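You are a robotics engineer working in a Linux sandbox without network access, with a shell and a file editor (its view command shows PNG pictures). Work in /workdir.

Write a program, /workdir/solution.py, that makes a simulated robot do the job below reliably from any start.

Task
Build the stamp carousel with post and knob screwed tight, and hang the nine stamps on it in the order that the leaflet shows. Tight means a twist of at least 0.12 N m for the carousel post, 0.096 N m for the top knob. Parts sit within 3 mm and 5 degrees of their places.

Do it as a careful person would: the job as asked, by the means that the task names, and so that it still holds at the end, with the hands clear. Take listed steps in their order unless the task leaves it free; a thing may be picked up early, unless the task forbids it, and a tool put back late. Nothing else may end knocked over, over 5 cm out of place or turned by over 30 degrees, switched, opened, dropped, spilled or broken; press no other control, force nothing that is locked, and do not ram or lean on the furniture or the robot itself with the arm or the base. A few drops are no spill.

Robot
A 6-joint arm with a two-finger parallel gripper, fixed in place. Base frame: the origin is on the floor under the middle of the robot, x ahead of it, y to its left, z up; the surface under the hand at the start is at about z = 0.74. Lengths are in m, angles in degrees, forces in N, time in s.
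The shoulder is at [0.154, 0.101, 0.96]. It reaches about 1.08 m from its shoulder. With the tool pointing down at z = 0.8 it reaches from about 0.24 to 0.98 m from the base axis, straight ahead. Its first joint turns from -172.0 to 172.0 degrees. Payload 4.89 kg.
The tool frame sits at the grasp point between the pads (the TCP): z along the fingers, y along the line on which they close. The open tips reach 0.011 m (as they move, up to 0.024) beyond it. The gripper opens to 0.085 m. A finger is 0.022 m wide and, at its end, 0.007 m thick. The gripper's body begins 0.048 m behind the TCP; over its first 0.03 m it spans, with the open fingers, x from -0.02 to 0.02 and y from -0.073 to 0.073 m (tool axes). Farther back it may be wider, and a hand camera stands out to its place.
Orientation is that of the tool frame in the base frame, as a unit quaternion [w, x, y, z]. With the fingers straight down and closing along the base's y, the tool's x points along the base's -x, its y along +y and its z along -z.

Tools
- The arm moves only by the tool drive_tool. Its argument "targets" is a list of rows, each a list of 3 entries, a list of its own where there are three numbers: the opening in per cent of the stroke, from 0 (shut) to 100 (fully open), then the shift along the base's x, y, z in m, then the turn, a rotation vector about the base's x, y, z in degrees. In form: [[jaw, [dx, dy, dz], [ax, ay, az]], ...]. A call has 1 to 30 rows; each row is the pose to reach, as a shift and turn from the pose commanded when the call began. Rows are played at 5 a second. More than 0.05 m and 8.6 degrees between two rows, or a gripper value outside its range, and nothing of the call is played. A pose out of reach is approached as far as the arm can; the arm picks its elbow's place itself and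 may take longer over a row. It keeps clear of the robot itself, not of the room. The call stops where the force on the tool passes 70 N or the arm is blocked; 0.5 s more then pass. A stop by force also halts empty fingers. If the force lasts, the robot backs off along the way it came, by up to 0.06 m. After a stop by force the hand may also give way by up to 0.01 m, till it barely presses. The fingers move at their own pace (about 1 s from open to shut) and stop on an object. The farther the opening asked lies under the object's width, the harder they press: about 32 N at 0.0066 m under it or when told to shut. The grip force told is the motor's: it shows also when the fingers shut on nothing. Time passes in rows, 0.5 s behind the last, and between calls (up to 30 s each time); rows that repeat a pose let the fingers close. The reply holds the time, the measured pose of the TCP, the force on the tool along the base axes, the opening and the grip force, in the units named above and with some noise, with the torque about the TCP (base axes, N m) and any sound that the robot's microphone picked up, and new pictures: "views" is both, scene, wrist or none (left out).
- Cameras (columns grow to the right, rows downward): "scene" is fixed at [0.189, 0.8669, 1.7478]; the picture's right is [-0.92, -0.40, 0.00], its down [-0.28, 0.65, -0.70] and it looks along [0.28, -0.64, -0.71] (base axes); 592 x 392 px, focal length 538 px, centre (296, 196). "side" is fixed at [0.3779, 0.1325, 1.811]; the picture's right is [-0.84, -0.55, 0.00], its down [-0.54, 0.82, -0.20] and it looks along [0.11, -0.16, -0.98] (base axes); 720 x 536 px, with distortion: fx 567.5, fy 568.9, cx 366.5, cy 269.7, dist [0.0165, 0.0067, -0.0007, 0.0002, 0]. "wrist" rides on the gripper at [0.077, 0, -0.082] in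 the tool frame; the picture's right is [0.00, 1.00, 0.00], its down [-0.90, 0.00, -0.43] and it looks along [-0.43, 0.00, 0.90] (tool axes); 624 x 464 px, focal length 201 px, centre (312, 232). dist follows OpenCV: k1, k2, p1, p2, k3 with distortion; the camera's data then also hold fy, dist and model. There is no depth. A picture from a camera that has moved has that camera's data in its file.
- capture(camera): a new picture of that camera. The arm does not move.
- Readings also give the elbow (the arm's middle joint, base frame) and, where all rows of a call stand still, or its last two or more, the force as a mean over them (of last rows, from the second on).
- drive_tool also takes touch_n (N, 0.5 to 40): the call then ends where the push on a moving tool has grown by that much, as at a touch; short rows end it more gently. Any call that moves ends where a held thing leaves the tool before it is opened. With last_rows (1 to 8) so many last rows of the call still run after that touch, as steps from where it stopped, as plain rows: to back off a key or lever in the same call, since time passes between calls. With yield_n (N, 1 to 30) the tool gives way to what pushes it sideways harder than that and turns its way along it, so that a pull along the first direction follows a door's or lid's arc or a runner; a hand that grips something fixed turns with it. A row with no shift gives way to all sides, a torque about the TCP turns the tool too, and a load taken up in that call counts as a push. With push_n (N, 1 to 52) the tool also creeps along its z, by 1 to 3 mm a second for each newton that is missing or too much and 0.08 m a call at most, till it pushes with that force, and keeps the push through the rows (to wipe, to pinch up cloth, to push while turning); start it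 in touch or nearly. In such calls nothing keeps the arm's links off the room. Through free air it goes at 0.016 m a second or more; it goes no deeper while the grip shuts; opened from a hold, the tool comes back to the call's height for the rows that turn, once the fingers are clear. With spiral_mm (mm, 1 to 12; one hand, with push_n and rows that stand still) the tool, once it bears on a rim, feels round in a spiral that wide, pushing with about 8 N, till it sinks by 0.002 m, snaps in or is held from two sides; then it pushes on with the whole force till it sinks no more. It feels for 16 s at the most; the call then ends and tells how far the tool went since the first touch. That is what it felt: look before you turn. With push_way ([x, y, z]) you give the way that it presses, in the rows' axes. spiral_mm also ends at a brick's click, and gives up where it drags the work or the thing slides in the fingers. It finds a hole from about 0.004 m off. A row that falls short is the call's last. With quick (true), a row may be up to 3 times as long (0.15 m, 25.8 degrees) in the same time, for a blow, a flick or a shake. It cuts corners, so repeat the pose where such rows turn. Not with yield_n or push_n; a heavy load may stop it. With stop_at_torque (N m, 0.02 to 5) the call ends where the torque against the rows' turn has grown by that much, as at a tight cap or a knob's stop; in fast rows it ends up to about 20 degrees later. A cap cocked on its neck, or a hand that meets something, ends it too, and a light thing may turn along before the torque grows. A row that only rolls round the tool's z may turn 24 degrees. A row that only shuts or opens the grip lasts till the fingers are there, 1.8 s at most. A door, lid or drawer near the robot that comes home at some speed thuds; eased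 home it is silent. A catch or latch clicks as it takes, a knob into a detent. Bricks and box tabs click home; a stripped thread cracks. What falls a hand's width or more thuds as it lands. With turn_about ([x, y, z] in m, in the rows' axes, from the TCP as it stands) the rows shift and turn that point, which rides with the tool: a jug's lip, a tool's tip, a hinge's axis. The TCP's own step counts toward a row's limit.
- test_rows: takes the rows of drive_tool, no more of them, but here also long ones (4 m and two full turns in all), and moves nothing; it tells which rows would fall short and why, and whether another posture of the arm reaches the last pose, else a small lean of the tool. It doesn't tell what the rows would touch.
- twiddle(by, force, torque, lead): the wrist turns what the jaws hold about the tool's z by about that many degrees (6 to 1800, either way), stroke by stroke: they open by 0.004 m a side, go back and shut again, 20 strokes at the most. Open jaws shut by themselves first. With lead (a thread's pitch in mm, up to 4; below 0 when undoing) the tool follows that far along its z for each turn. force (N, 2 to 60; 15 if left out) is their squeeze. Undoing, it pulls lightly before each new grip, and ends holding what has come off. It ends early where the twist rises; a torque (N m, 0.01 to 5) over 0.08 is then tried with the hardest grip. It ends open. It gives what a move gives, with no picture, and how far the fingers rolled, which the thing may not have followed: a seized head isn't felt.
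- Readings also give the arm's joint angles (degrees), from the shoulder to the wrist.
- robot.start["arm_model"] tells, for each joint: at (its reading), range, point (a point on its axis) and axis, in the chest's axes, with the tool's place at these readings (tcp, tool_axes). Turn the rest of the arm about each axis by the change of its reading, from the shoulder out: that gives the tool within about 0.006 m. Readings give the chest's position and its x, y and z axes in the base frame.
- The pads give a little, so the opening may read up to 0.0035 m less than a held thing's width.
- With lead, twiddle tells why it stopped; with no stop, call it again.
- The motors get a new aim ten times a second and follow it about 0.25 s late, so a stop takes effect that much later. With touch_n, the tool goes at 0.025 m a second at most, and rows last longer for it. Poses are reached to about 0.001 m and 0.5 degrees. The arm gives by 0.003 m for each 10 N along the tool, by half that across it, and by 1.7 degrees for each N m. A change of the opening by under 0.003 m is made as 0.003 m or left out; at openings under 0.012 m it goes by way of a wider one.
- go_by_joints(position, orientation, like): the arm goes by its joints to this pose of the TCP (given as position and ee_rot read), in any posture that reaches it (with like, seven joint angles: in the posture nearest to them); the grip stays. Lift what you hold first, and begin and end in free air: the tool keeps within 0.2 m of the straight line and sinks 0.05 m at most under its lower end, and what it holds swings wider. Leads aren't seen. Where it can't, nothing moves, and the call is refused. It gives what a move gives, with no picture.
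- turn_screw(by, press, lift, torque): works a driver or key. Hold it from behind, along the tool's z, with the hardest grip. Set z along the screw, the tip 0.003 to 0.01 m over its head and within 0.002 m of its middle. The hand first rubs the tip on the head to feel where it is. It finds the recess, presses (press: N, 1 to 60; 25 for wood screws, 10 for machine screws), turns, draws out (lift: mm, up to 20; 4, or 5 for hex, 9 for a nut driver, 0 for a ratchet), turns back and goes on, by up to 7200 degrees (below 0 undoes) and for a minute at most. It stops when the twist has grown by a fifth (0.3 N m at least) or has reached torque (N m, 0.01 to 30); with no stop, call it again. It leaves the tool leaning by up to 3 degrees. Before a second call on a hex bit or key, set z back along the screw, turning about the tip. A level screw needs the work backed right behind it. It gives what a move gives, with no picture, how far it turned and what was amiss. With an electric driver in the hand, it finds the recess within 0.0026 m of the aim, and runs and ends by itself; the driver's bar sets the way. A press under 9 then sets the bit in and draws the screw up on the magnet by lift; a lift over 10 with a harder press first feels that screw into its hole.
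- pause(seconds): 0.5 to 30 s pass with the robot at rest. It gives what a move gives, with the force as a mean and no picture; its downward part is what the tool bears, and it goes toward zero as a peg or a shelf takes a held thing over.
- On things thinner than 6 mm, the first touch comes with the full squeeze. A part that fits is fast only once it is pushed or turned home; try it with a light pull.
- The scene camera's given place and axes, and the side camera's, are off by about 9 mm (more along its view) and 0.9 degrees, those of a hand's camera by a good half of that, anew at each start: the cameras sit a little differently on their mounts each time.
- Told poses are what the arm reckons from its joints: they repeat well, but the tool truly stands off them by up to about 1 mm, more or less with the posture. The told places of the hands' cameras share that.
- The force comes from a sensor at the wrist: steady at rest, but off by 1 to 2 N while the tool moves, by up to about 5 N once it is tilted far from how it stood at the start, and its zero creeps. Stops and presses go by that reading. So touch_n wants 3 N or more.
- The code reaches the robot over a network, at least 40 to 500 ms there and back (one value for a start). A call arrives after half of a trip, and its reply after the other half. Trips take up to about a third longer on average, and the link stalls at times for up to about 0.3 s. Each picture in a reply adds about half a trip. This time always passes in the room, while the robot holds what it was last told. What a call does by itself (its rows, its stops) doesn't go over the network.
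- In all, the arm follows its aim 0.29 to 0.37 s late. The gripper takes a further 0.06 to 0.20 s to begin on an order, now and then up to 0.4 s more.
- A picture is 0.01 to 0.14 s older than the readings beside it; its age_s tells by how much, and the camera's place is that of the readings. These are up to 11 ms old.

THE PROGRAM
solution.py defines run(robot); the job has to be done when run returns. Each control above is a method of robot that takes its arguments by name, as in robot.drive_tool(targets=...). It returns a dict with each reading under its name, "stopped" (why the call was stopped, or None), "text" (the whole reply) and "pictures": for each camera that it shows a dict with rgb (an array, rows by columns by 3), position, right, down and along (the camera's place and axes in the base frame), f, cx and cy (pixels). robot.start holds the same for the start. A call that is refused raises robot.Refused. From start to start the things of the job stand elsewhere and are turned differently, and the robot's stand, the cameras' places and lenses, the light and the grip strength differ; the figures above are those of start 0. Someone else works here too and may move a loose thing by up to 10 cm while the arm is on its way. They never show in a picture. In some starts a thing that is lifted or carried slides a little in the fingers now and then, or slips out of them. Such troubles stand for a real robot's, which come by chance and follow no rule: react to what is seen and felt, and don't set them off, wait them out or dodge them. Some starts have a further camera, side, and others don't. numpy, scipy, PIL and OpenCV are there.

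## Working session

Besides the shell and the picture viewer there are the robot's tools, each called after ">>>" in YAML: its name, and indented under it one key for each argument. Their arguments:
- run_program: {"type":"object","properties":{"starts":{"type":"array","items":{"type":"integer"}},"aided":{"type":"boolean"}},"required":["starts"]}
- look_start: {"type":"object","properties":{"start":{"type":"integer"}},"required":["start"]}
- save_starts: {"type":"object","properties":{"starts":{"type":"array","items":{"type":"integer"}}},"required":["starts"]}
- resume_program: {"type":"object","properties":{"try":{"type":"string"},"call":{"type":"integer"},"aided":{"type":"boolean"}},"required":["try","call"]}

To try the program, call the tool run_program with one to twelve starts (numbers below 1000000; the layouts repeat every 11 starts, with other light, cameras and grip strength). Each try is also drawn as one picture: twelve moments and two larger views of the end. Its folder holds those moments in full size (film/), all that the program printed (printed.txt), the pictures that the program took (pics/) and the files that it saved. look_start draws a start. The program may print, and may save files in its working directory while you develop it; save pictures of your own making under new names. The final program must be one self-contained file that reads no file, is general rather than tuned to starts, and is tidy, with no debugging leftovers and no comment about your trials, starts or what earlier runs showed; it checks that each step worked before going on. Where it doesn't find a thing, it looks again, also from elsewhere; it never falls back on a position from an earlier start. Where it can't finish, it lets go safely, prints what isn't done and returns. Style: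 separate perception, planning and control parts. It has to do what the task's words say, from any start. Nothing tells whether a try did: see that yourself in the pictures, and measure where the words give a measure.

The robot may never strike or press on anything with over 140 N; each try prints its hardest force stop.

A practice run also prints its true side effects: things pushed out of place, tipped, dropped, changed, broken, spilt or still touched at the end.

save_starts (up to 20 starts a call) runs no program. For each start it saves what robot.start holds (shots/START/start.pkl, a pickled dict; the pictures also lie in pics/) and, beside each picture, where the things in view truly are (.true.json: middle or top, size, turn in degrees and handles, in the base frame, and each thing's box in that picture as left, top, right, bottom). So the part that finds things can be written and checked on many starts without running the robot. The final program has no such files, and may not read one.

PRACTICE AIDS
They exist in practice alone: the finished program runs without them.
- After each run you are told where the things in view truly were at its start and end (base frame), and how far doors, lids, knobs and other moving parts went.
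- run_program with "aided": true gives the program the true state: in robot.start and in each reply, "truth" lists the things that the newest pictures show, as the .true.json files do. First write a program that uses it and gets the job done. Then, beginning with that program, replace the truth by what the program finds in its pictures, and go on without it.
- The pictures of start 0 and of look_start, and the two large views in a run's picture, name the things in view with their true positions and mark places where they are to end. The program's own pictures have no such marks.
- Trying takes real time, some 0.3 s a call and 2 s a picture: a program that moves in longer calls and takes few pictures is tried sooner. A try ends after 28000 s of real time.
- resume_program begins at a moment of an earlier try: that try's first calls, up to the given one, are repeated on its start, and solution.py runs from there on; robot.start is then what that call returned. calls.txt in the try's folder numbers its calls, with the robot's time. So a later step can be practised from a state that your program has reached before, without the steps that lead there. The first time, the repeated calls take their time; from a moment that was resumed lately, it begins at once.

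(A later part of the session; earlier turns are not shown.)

View /workdir/viz/side0.png

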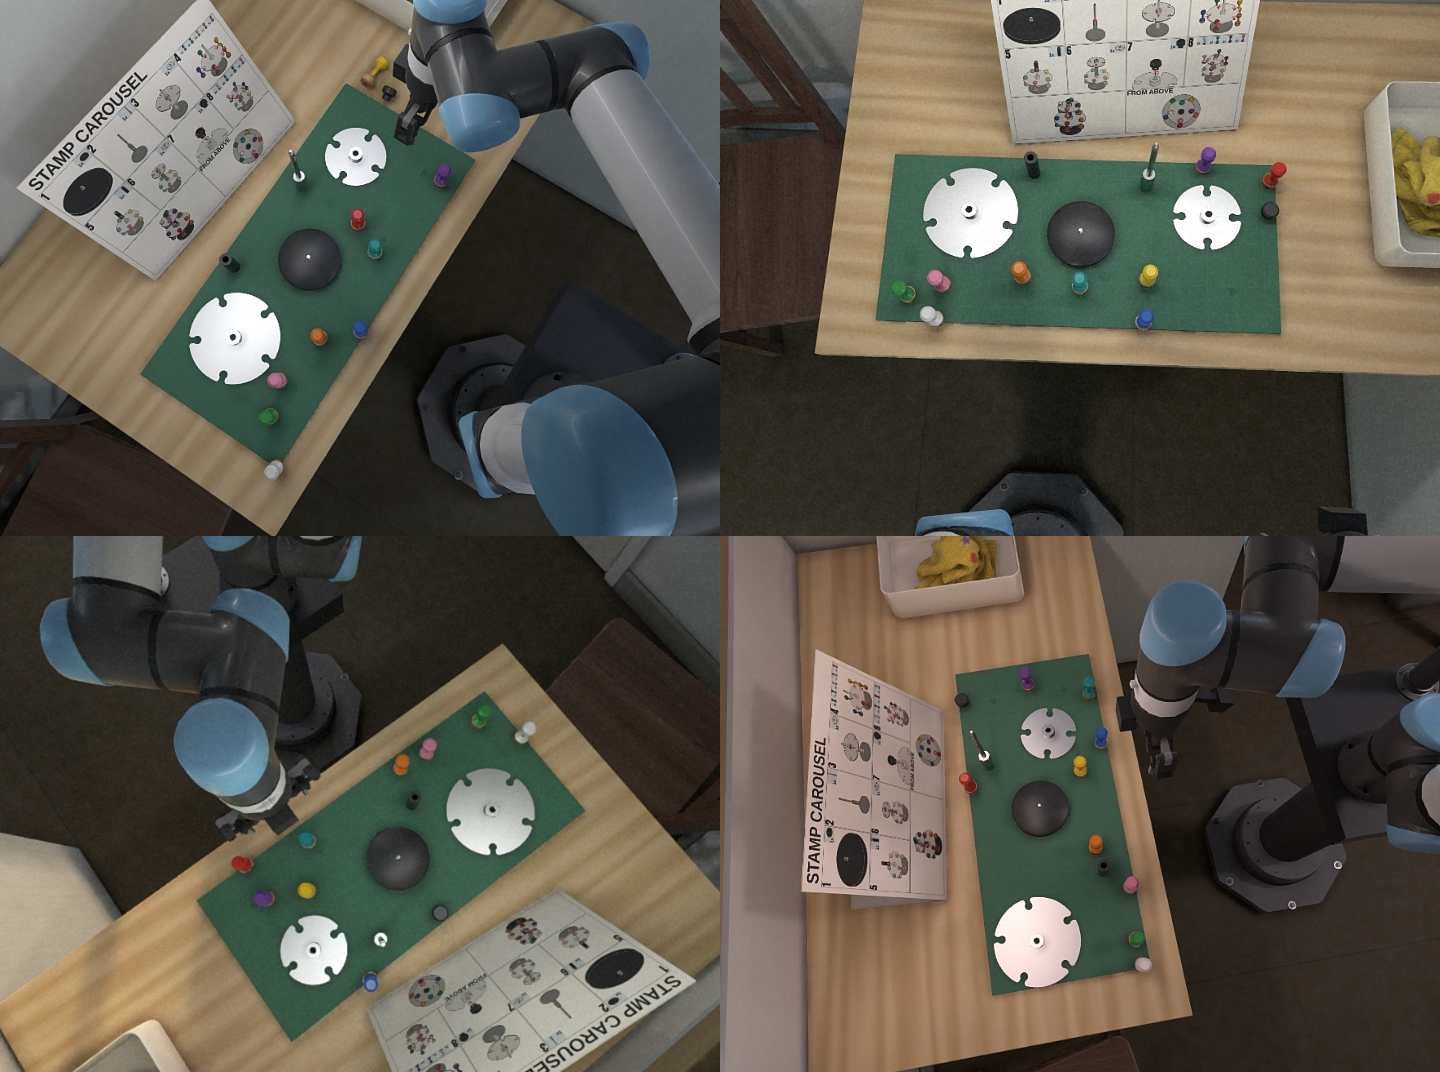

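View /workdir/viz/side1.png

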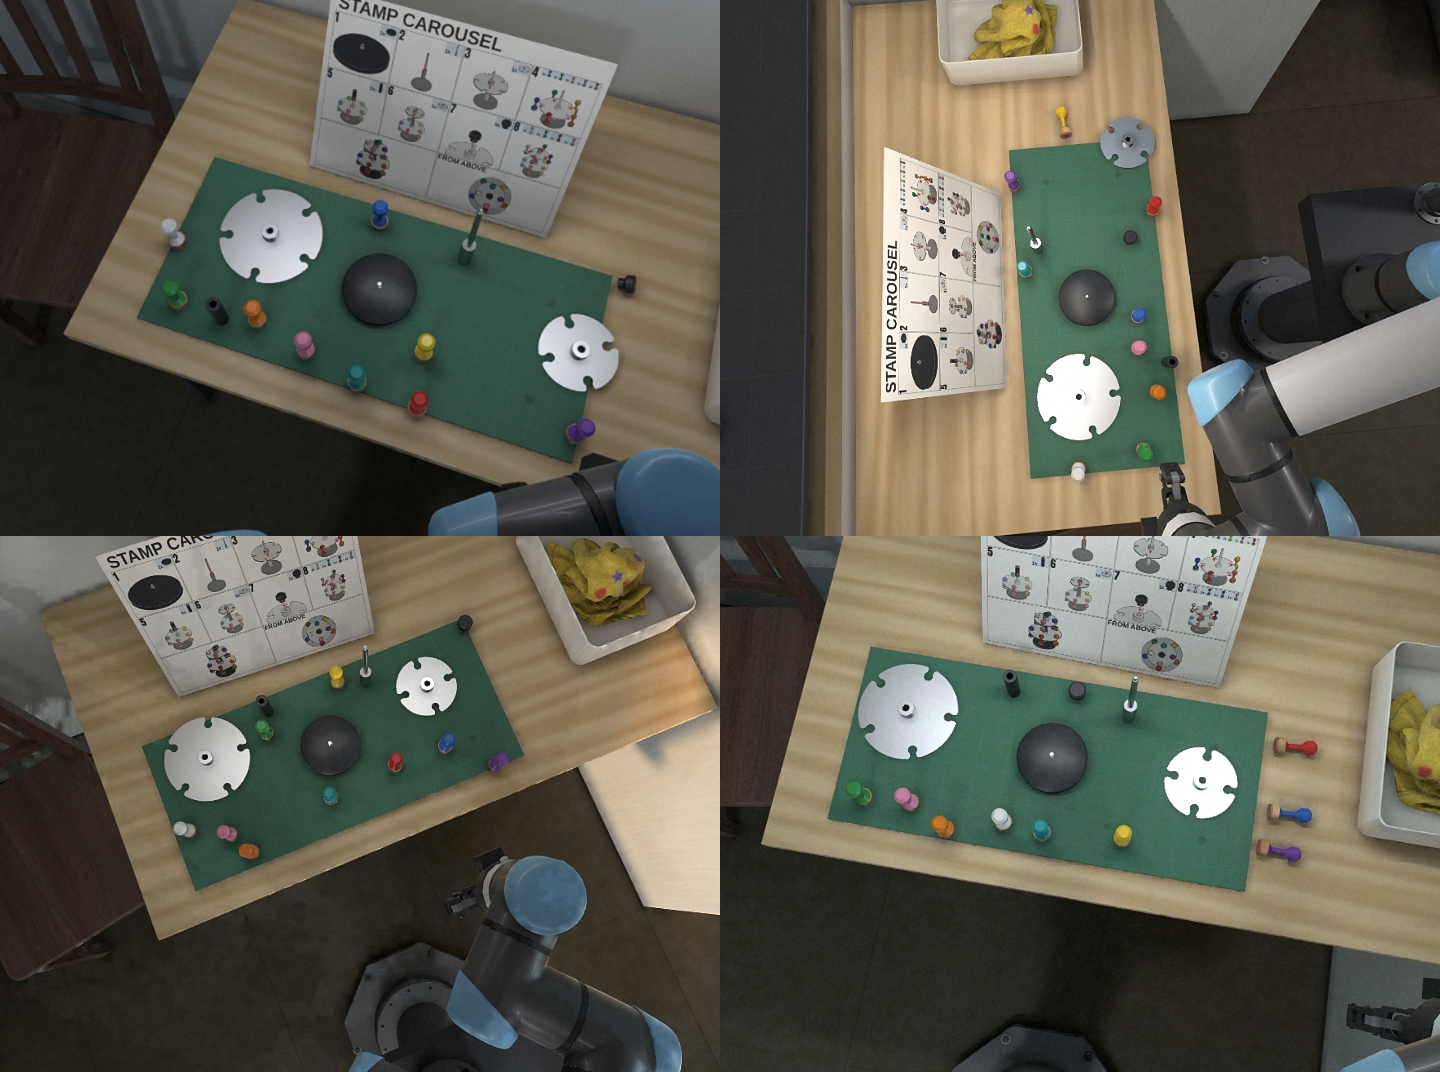

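View /workdir/viz/side2.png

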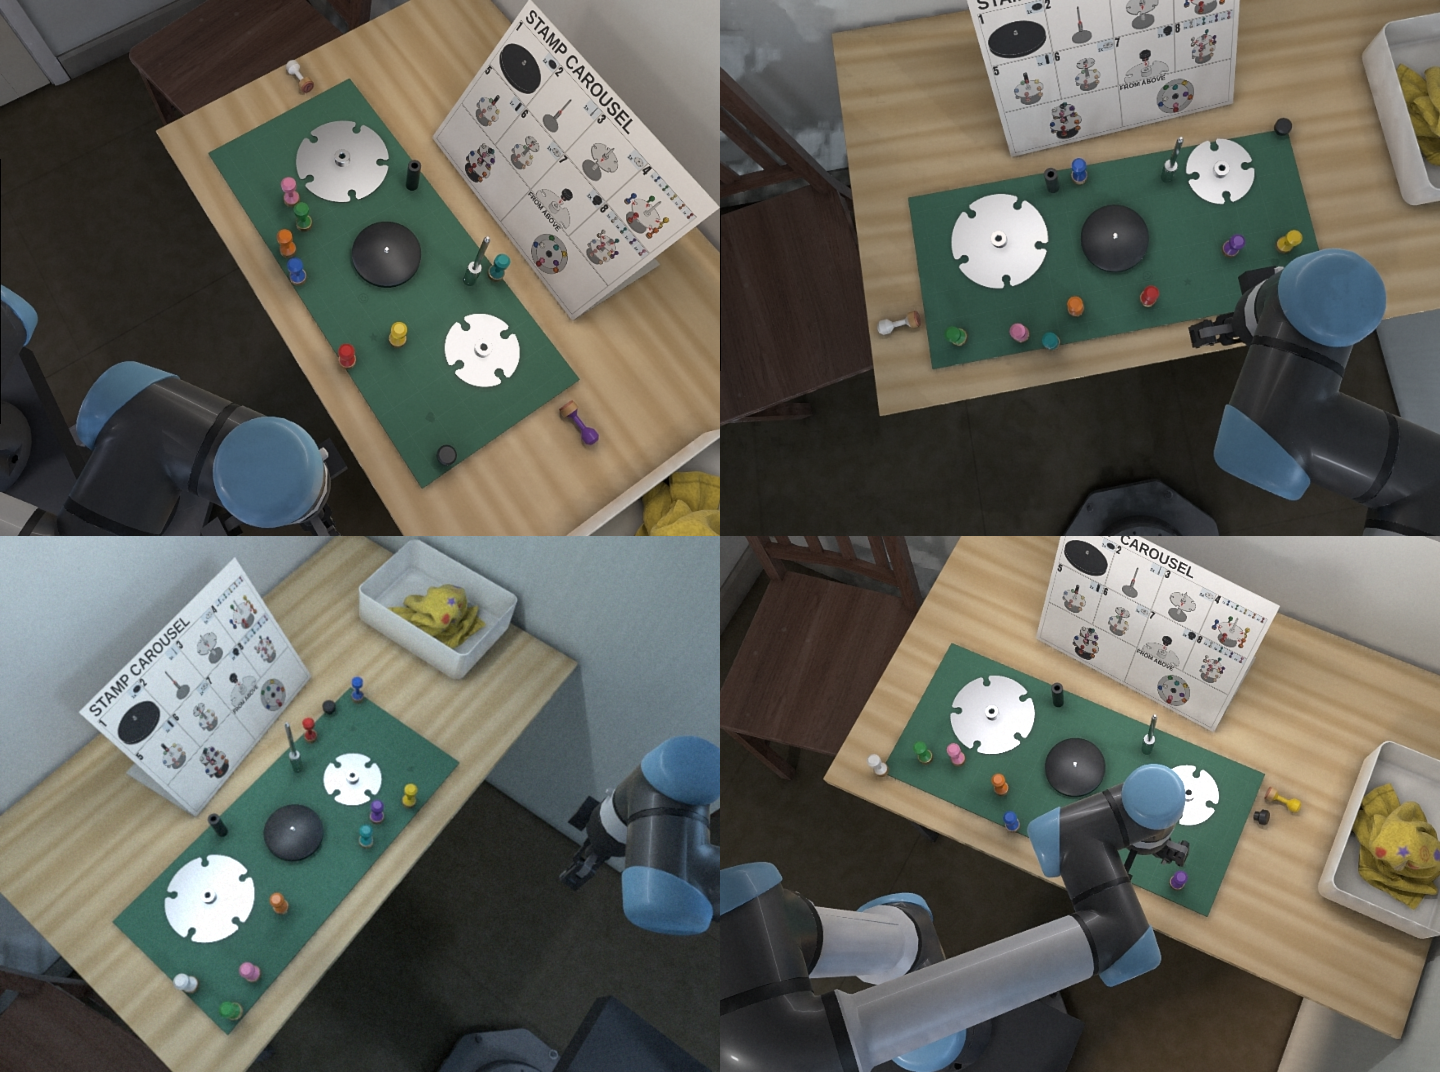

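View /workdir/viz/leaf0.png

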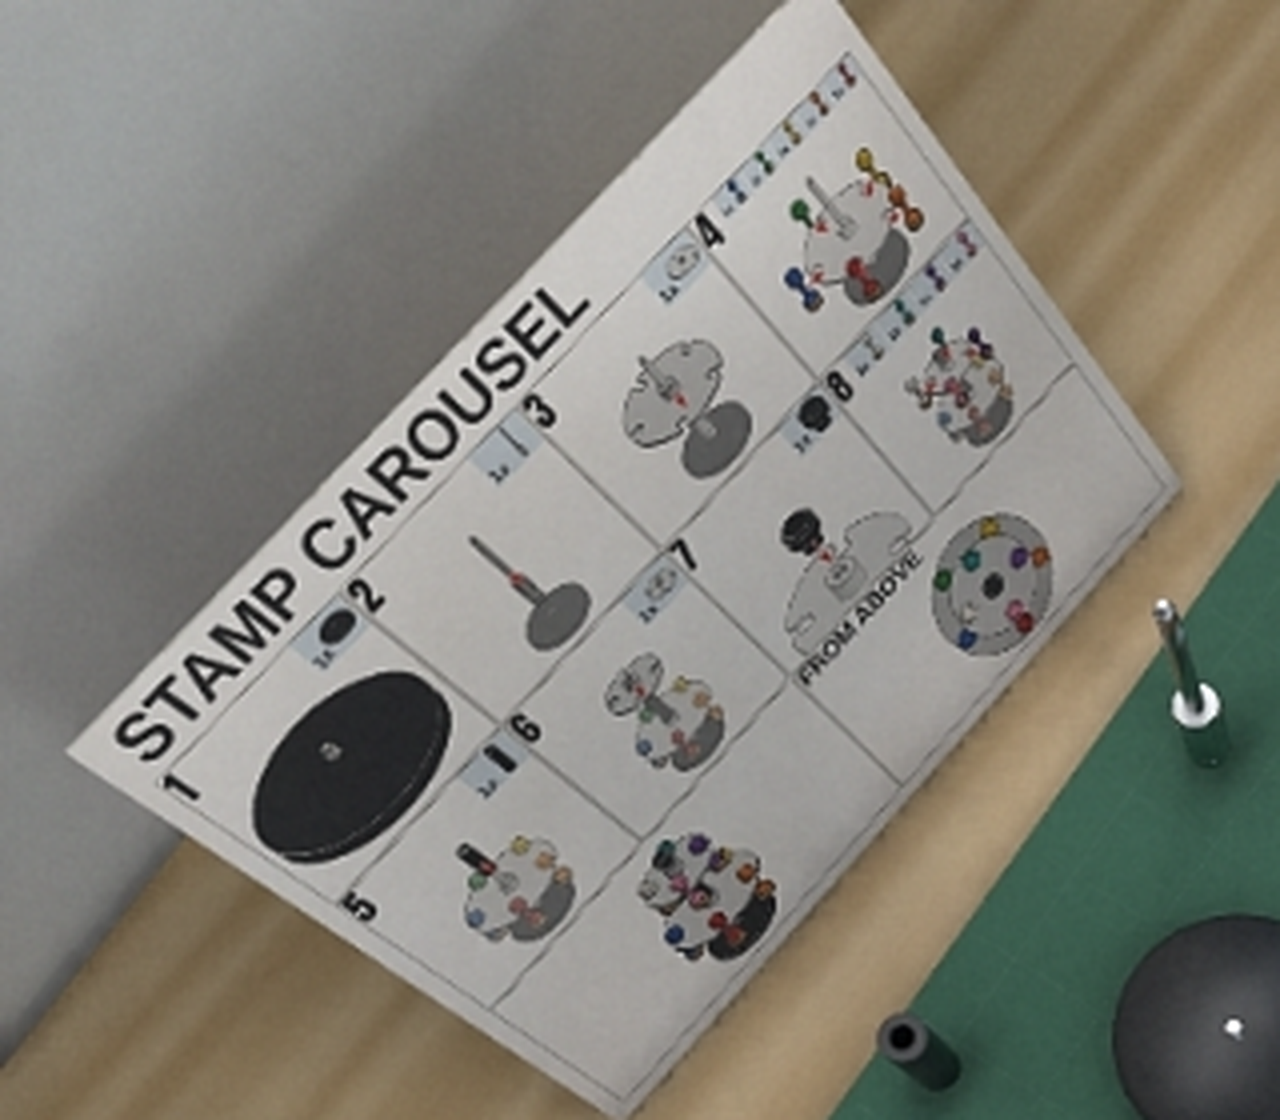

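```bash
cd /workdir; cat > /tmp/a.py <<'E'
import pickle, json, numpy as np, cv2, glob
from PIL import Image
def proj(p,X):
    X=np.atleast_2d(X)-p['position']
    x=X@p['right'];y=X@p['down'];z=X@p['along']
    return np.stack([p['cx']+p['f']*x/z,p['cy']+p['f']*y/z],-1)
ims=[]
for s in range(20):
    d=pickle.load(open(f'shots/{s}/start.pkl','rb'))
    th={}
    for f in glob.glob(f'shots/{s}/pics/*.true.json'):
        for t in json.load(open(f))['things']: th[t['name']]=t
    post=np.array(th['carousel post']['centre']); foot=post+[-0.095,0.115,0]
    p=d['pictures']['side']
    # guess of the leaflet plane
    u=np.linspace(0.25,-0.25,500); v=np.linspace(0.33,-0.03,360)
    U,V=np.meshgrid(u,v)
    a=np.radians(30)
    X=np.stack([foot[0]+0.175+V*np.sin(a),foot[1]-0.08+U,0.74+V*np.cos(a)],-1)
    q=proj(p,X.reshape(-1,3)).reshape(360,500,2).astype(np.float32)
    im=cv2.remap(p['rgb'],q[...,0],q[...,1],cv2.INTER_CUBIC)
    cv2.putText(im,str(s),(5,25),0,0.8,(255,0,0),2)
    ims.append(im)
m=np.vstack([np.hstack(ims[3*k:3*k+3]) for k in range(4)])
Image.fromarray(m).save('viz/leafs.png')
E
python3 /tmp/a.py
```

```text
(no output)
```

View /workdir/viz/leafs.png

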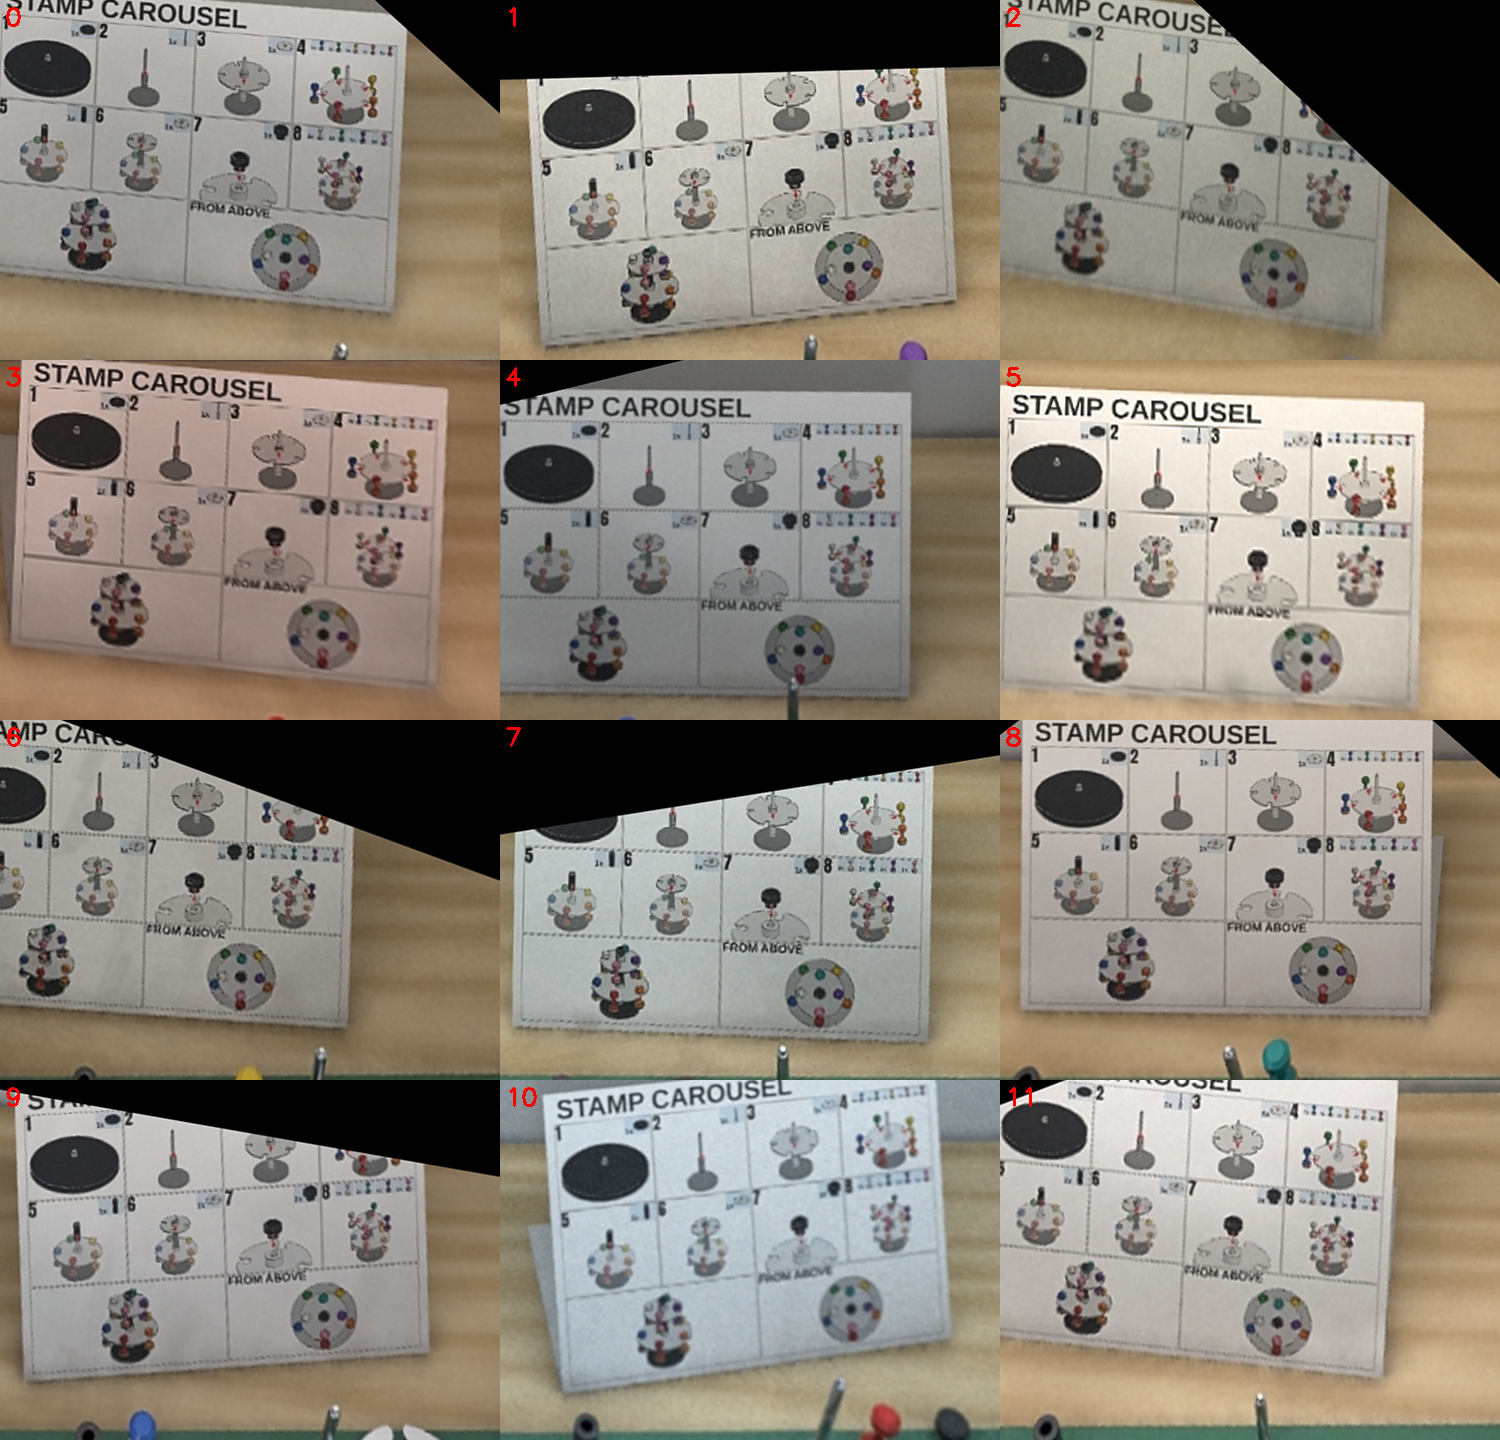

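```bash
mkdir -p /workdir/dev; cd /workdir; cat > dev/lib0.py <<'E'
import numpy as np, pickle
from scipy.spatial.transform import Rotation as Rot
def q2R(q): return Rot.from_quat([q[1],q[2],q[3],q[0]])
DOWN=Rot.from_matrix(np.diag([-1.,1,-1]))
CAM=np.array([0.077,0,-0.082])
def ori(yaw=0,pitch=0,roll=0):
    # pitch>0: fingers point away from the camera side (forward at yaw 0)
    return Rot.from_euler('z',yaw,degrees=True)*Rot.from_euler('y',-pitch,degrees=True)*Rot.from_euler('x',roll,degrees=True)*DOWN
class Arm:
    def __init__(s,robot):
        s.r=robot; s.last=robot.start; s.sync(); s.jaw=100*min(1,robot.start['width']/0.085); s.n=0
    def sync(s):
        s.p=np.array(s.last['position'],float); s.R=q2R(s.last['ee_rot'])
    def move(s,p=None,R=None,jaw=None,v=0.045,w=8,hold=0,**kw):
        p=s.p if p is None else np.array(p,float); R=s.R if R is None else R
        jaw=s.jaw if jaw is None else jaw
        rv=(R*s.R.inv()).as_rotvec(degrees=True); d=p-s.p
        n=max(1,int(np.ceil(max(np.linalg.norm(d)/v,np.linalg.norm(rv)/w))))
        done=0
        while done<n:
            m=min(30-hold,n-done)
            rows=[[jaw,list(d*(i+1)/n),list(rv*(i+1)/n)] for i in range(m)]
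            done+=m
            if done==n: rows+=[rows[-1]]*hold
            s.last=s.r.drive_tool(targets=rows,**kw)
            s.p=s.p+d*m/n; s.R=Rot.from_rotvec(rv*m/n,degrees=True)*s.R
            if s.last['stopped']:
                print('STOP',s.last['stopped']); s.sync(); break
        s.jaw=jaw
        return s.last
    def snap(s,name,cam='wrist'):
        r=s.r.capture(camera=cam)
        pickle.dump(r,open(f'{name}.pkl','wb'))
        return r
def truth(r):
    return {t['name']:t for t in r['truth']}
E
cat > dev/e1.py <<'E'
def run(robot):
    a=Arm(robot); print(type(robot.start['truth']), str(robot.start['truth'])[:300])
    T=truth(robot.start); c=lambda n:np.array(T[n]['centre'])
    def look(name,target,dist,yaw,pitch):
        R=ori(yaw,pitch); al=R.apply([-0.43,0,0.903]); dn=R.apply([-0.903,0,-0.43])
        d=al-0.1*dn; d/=np.linalg.norm(d)
        cam=np.array(target)-dist*d; p=cam-R.apply(CAM)
        a.move([*a.p[:2],max(a.p[2],0.97)]); a.move([p[0],p[1],max(p[2],0.97)],R); r=a.move(p,R,hold=2)
        print(name,p.round(4),r['position'],r['joint angles'],r['ft_force'],r['t'])
        a.snap(name)
    f=c('carousel foot')
    r=a.move([0.5,0,1.05],hold=2); print(r['text'])
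    a.snap('over')
    look('leaf1',[f[0]+0.28,f[1]-0.06,0.90],0.26,0,25)
    look('leaf2',[f[0]+0.22,f[1]-0.17,0.80],0.22,0,10)
    look('foot',[f[0],f[1],0.77],0.14,0,-10)
    look('large',c('large slotted disc'),0.16,0,-15)
    look('small',c('small slotted disc'),0.14,0,-15)
    look('knob',c('top knob'),0.14,0,0)
    look('yellow',c('yellow wooden stamp'),0.14,0,-10)
    look('purple',c('purple wooden stamp'),0.16,90,10)
    look('spacer',c('spacer tube'),0.16,0,0)
    look('post',c('carousel post')+[0,0,0.03],0.19,0,25)
    a.move([*a.p[:2],1.0])
E
cat dev/lib0.py dev/e1.py > solution.py
```

```text
(no output)
```

>>> run_program:
  starts: [0]
  aided: true

```text
start 0: the program ran to its end; ended at 60 s after 43 calls; force stops 0; side effects: none; picture: runs/003_start0/film.png
truly, at the start (base frame, m): spacer tube middle [0.712, 0.092, 0.781], turned -90.0 degrees; large slotted disc middle [0.633, 0.202, 0.756], turned -90.0 degrees; red wooden stamp middle [0.557, -0.108, 0.78], turned 58.0 degrees; orange wooden stamp middle [0.497, 0.116, 0.78], turned 59.0 degrees; yellow wooden stamp middle [0.703, -0.398, 0.753], turned 177.0 degrees; green wooden stamp middle [0.494, 0.282, 0.78], turned -44.0 degrees; blue wooden stamp middle [0.44, 0.064, 0.78], turned -35.0 degrees; small slotted disc middle [0.637, -0.223, 0.756], turned -90.0 degrees; pink wooden stamp middle [0.517, 0.221, 0.78], turned 25.0 degrees; purple wooden stamp middle [0.467, -0.27, 0.78], turned -5.0 degrees; teal wooden stamp middle [0.499, -0.078, 0.78], turned -98.0 degrees; white wooden stamp middle [0.435, 0.35, 0.78], turned -32.0 degrees; carousel post middle [0.692, -0.113, 0.835], turned -90.0 degrees; top knob middle [0.653, -0.371, 0.753], turned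 -159.0 degrees; carousel foot middle [0.597, 0.002, 0.761], turned -90.0 degrees; green work board middle [0.587, 0.002, 0.748], turned -90.0 degrees
truly, at the end (base frame, m): spacer tube middle [0.712, 0.092, 0.781], turned -90.0 degrees; large slotted disc middle [0.633, 0.202, 0.756], turned -90.0 degrees; red wooden stamp middle [0.557, -0.108, 0.78], turned 58.0 degrees; orange wooden stamp middle [0.497, 0.116, 0.78], turned 59.0 degrees; yellow wooden stamp middle [0.703, -0.398, 0.753], turned 177.0 degrees; green wooden stamp middle [0.494, 0.282, 0.78], turned -44.0 degrees; blue wooden stamp middle [0.44, 0.064, 0.78], turned -35.0 degrees; small slotted disc middle [0.637, -0.223, 0.756], turned -90.0 degrees; pink wooden stamp middle [0.517, 0.221, 0.78], turned 25.0 degrees; purple wooden stamp middle [0.467, -0.27, 0.78], turned -5.0 degrees; teal wooden stamp middle [0.499, -0.078, 0.78], turned -98.0 degrees; white wooden stamp middle [0.435, 0.35, 0.78], turned -32.0 degrees; carousel post middle [0.692, -0.113, 0.835], turned -90.0 degrees; top knob middle [0.653, -0.371, 0.753], turned -159.0 degrees; carousel foot middle [0.597, 0.002, 0.761], turned -90.0 degrees; green work board middle [0.587, 0.002, 0.748], turned -90.0 degrees
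<class 'list'> [{'name': 'spacer tube', 'centre': [0.712, 0.092, 0.781], 'size': [0.024, 0.022, 0.07], 'yaw': -90.0, 'tilt': 0, 'foot_top_z': [0.746, 0.816]}, {'name': 'large slotted disc', 'centre': [0.633, 0.202, 0.756], 'size': [0.17, 0.169, 0.02], 'yaw': -90.0, 'tilt': 0, 'foot_top_z': [0.746, 0.766]}, {'name'
t: 2.3
position: [0.4994, -0.0001, 1.05]
ee_rot: [0.0, 0.0, 1.0, 0.0]
ft_force: [-0.1, -0.1, -0.1]
mean force: [-0.13, 0.86, -0.05]
wrist_torque: [0.02, 0.0, 0.0]
width: 0.085
grasp_force: 0.0
joint angles: [-17.8, -8.6, 0.0, 111.6, 103.0, 90.0, -17.8]
elbow: [0.0019, 0.0258, 1.38]
joints allow a turn about the tool's z of: [190.0, -150.0]
chest position: [0.0, 0.0001, 0.9601]
chest axes: [[1.0, 0.0, 0.0], [0.0, 1.0, 0.0], [0.0, 0.0, 1.0]]
leaf1 [ 0.7984 -0.058   1.0429] [0.7981, -0.058, 1.0428] [-17.3, 22.6, 0.0, 86.9, 133.6, 82.8, -15.9] [-0.3, -1.8, 0.4] 7.0
leaf2 [ 0.7979 -0.168   0.9236] [0.7977, -0.1678, 0.9233] [-24.4, 35.5, 0.0, 78.7, 123.2, 85.8, -24.2] [-0.1, -0.6, 0.0] 10.9
foot [0.6349 0.002  0.8139] [0.6346, 0.0021, 0.814] [-12.3, 29.6, 0.0, 102.1, 122.1, 92.2, -12.2] [0.2, 0.8, 0.1] 16.0
large [0.6729 0.202  0.8163] [0.6725, 0.2022, 0.8168] [5.7, 38.9, 0.0, 84.3, 108.4, 88.6, 5.4] [0.2, 1.2, -0.3] 23.0
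small [ 0.6786 -0.223   0.7964] [0.6789, -0.2228, 0.797] [-28.9, 41.9, 0.0, 82.7, 111.6, 97.2, -28.2] [-0.1, 1.3, 0.3] 31.0
knob [ 0.6827 -0.371   0.8028] [0.6823, -0.3707, 0.8027] [-41.4, 43.2, 0.0, 81.8, 125.0, 90.0, -41.7] [-0.1, 0.5, -0.2] 36.1
yellow [ 0.7409 -0.398   0.7969] [0.7403, -0.398, 0.797] [-38.2, 55.9, 0.0, 56.5, 104.6, 96.2, -37.7] [-0.1, 0.8, 0.1] 40.8
purple [ 0.467  -0.2593  0.8515] [0.4666, -0.2594, 0.8516] [-51.9, 14.1, 0.0, 119.2, 125.4, 83.8, -142.4] [-0.1, 0.0, 0.2] 47.4
spacer [0.7349 0.092  0.8496] [0.7349, 0.0924, 0.8493] [-3.5, 34.8, 0.0, 88.9, 123.6, 90.1, -3.7] [0.0, 0.1, 0.1] 53.8
post [ 0.6627 -0.113   0.9582] [0.6624, -0.113, 0.9582] [-27.8, 12.1, 0.0, 114.9, 149.5, 78.8, -25.7] [0.1, -1.7, 0.4] 58.5
```

```bash
cd /workdir; ls -R runs/003_start0 | head -70; cat runs/003_start0/calls.txt | head -20; cat > dev/show.py <<'E'
import sys,pickle,numpy as np,cv2
from PIL import Image
# show.py out scale cols files...
out=sys.argv[1]; sc=float(sys.argv[2]); cols=int(sys.argv[3]); ims=[]
for f in sys.argv[4:]:
    crop=None
    if ':' in f: f,c=f.split(':'); crop=list(map(int,c.split(',')))
    if f.endswith('pkl'):
        r=pickle.load(open(f,'rb')); im=list(r['pictures'].values())[0]['rgb']
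    else: im=np.array(Image.open(f).convert('RGB'))
    if crop: im=im[crop[1]:crop[3],crop[0]:crop[2]]
    im=cv2.resize(im,None,fx=sc,fy=sc,interpolation=cv2.INTER_CUBIC if sc>=1 else cv2.INTER_AREA)
    cv2.putText(im,f.split('/')[-1],(5,18),0,0.55,(255,255,0),1); ims.append(im)
h=max(i.shape[0] for i in ims); w=max(i.shape[1] for i in ims)
ims=[np.pad(i,((0,h-i.shape[0]),(0,w-i.shape[1]),(0,0))) for i in ims]
while len(ims)%cols: ims.append(np.zeros_like(ims[0]))
Image.fromarray(np.vstack([np.hstack(ims[k:k+cols]) for k in range(0,len(ims),cols)])).save(out)
E
R=runs/003_start0; python3 dev/show.py viz/a.png 1 2 $R/{over,leaf1,leaf2,foot,large,small}.pkl;  python3 dev/show.py viz/b.png 1 2 $R/{knob,yellow,purple,spacer,post}.pkl
```

```text
runs/003_start0:
calls.txt
film
film.png
foot.pkl
knob.pkl
large.pkl
leaf1.pkl
leaf2.pkl
over.pkl
pics
post.pkl
printed.txt
purple.pkl
small.pkl
solution.py
spacer.pkl
yellow.pkl

runs/003_start0/film:
00_0s.png
01_6s.png
02_11s.png
03_16s.png
04_23s.png
05_28s.png
06_34s.png
07_41s.png
08_47s.png
09_54s.png
10_60s.png
11_60s.png

runs/003_start0/pics:
000_scene.json
000_scene.png
000_side.json
000_side.png
000_wrist.json
000_wrist.png
002_wrist.json
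002_wrist.png
007_wrist.json
007_wrist.png
012_wrist.json
012_wrist.png
017_wrist.json
017_wrist.png
022_wrist.json
022_wrist.png
027_wrist.json
027_wrist.png
032_wrist.json
032_wrist.png
037_wrist.json
037_wrist.png
042_wrist.json
042_wrist.png
047_wrist.json
047_wrist.png
051_wrist.json
051_wrist.png
1 2.3 s drive_tool
2 2.4 s capture
3 3.4 s drive_tool
4 5.7 s drive_tool
5 7.0 s drive_tool
6 7.1 s capture
7 8.1 s drive_tool
8 9.4 s drive_tool
9 10.9 s drive_tool
10 11.0 s capture
11 12.2 s drive_tool
12 14.1 s drive_tool
13 16.0 s drive_tool
14 16.1 s capture
15 17.7 s drive_tool
16 20.2 s drive_tool
17 23.0 s drive_tool
18 23.1 s capture
19 24.7 s drive_tool
20 28.2 s drive_tool
```

View /workdir/viz/a.png

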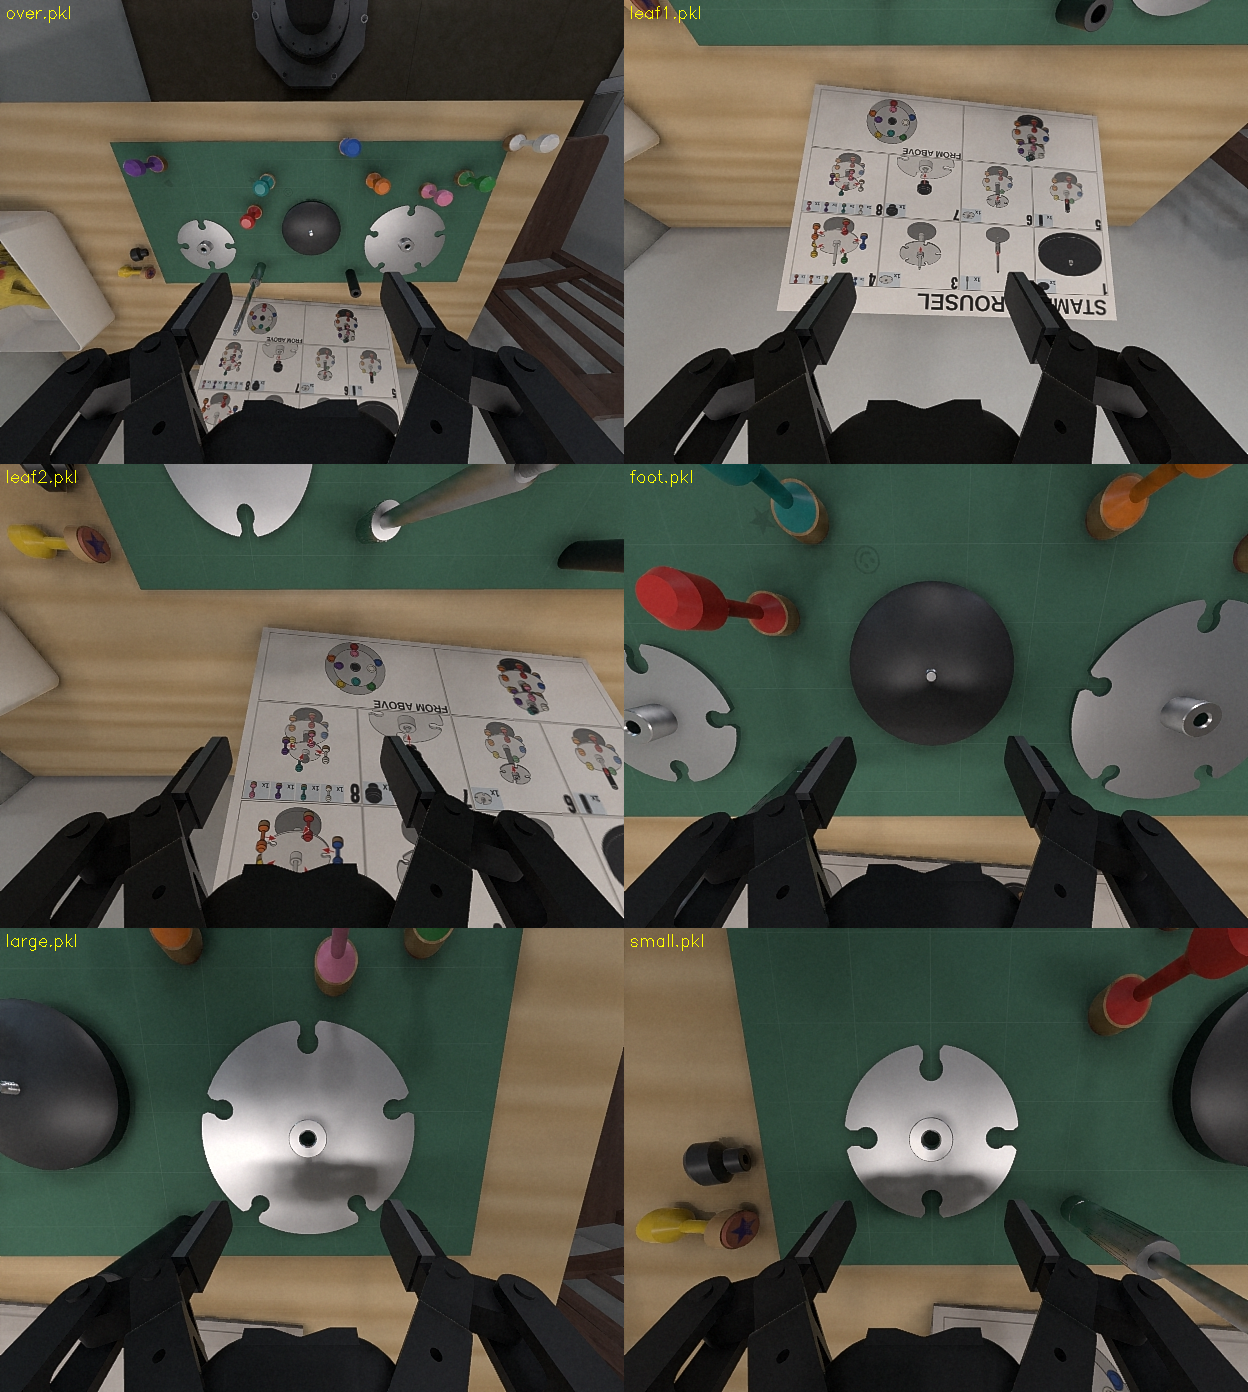

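View /workdir/viz/b.png

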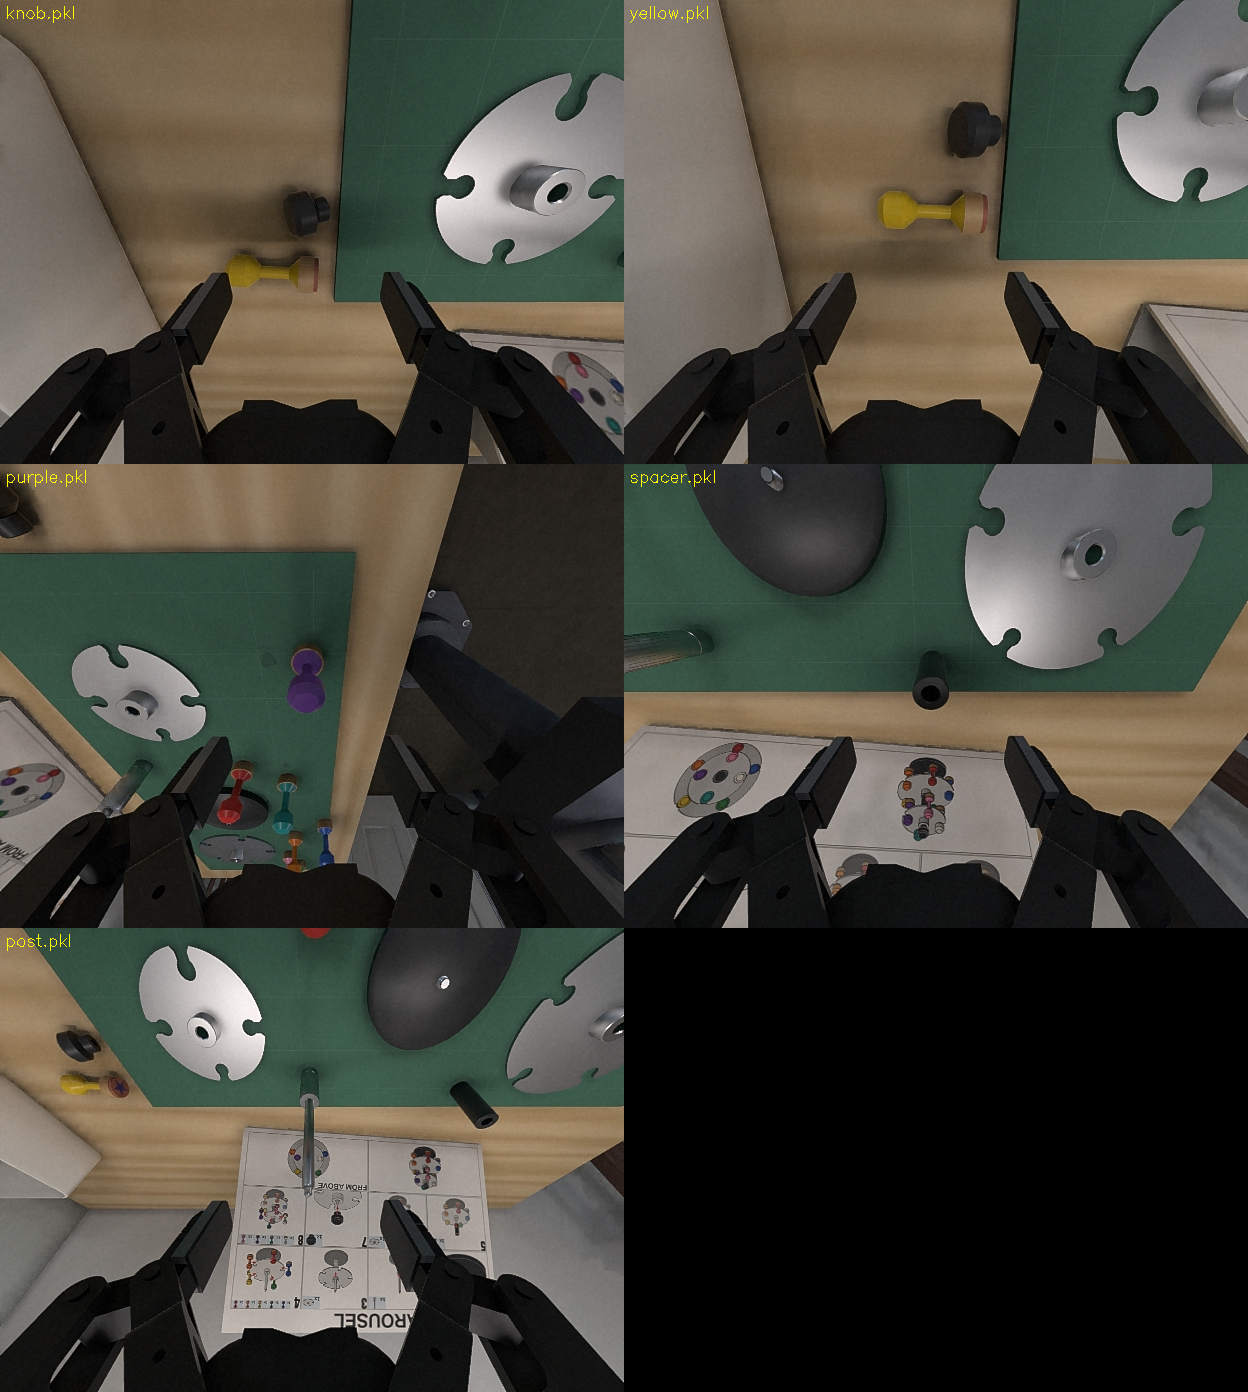

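```bash
cd /workdir; R=runs/003_start0; python3 dev/show.py viz/a.png 4 2 $R/yellow.pkl:230,80,400,250 $R/small.pkl:0,190,170,360 $R/small.pkl:220,110,400,300 $R/post.pkl:250,120,390,290; python3 - <<'E'
import pickle,cv2
from PIL import Image
r=pickle.load(open('/workdir/runs/003_start0/leaf2.pkl','rb'))
im=r['pictures']['wrist']['rgb'][150:430,200:624][::-1,::-1]
Image.fromarray(cv2.resize(im,None,fx=3.5,fy=3.5,interpolation=cv2.INTER_CUBIC)).save('/workdir/viz/b.png')
E
```

```text
(no output)
```

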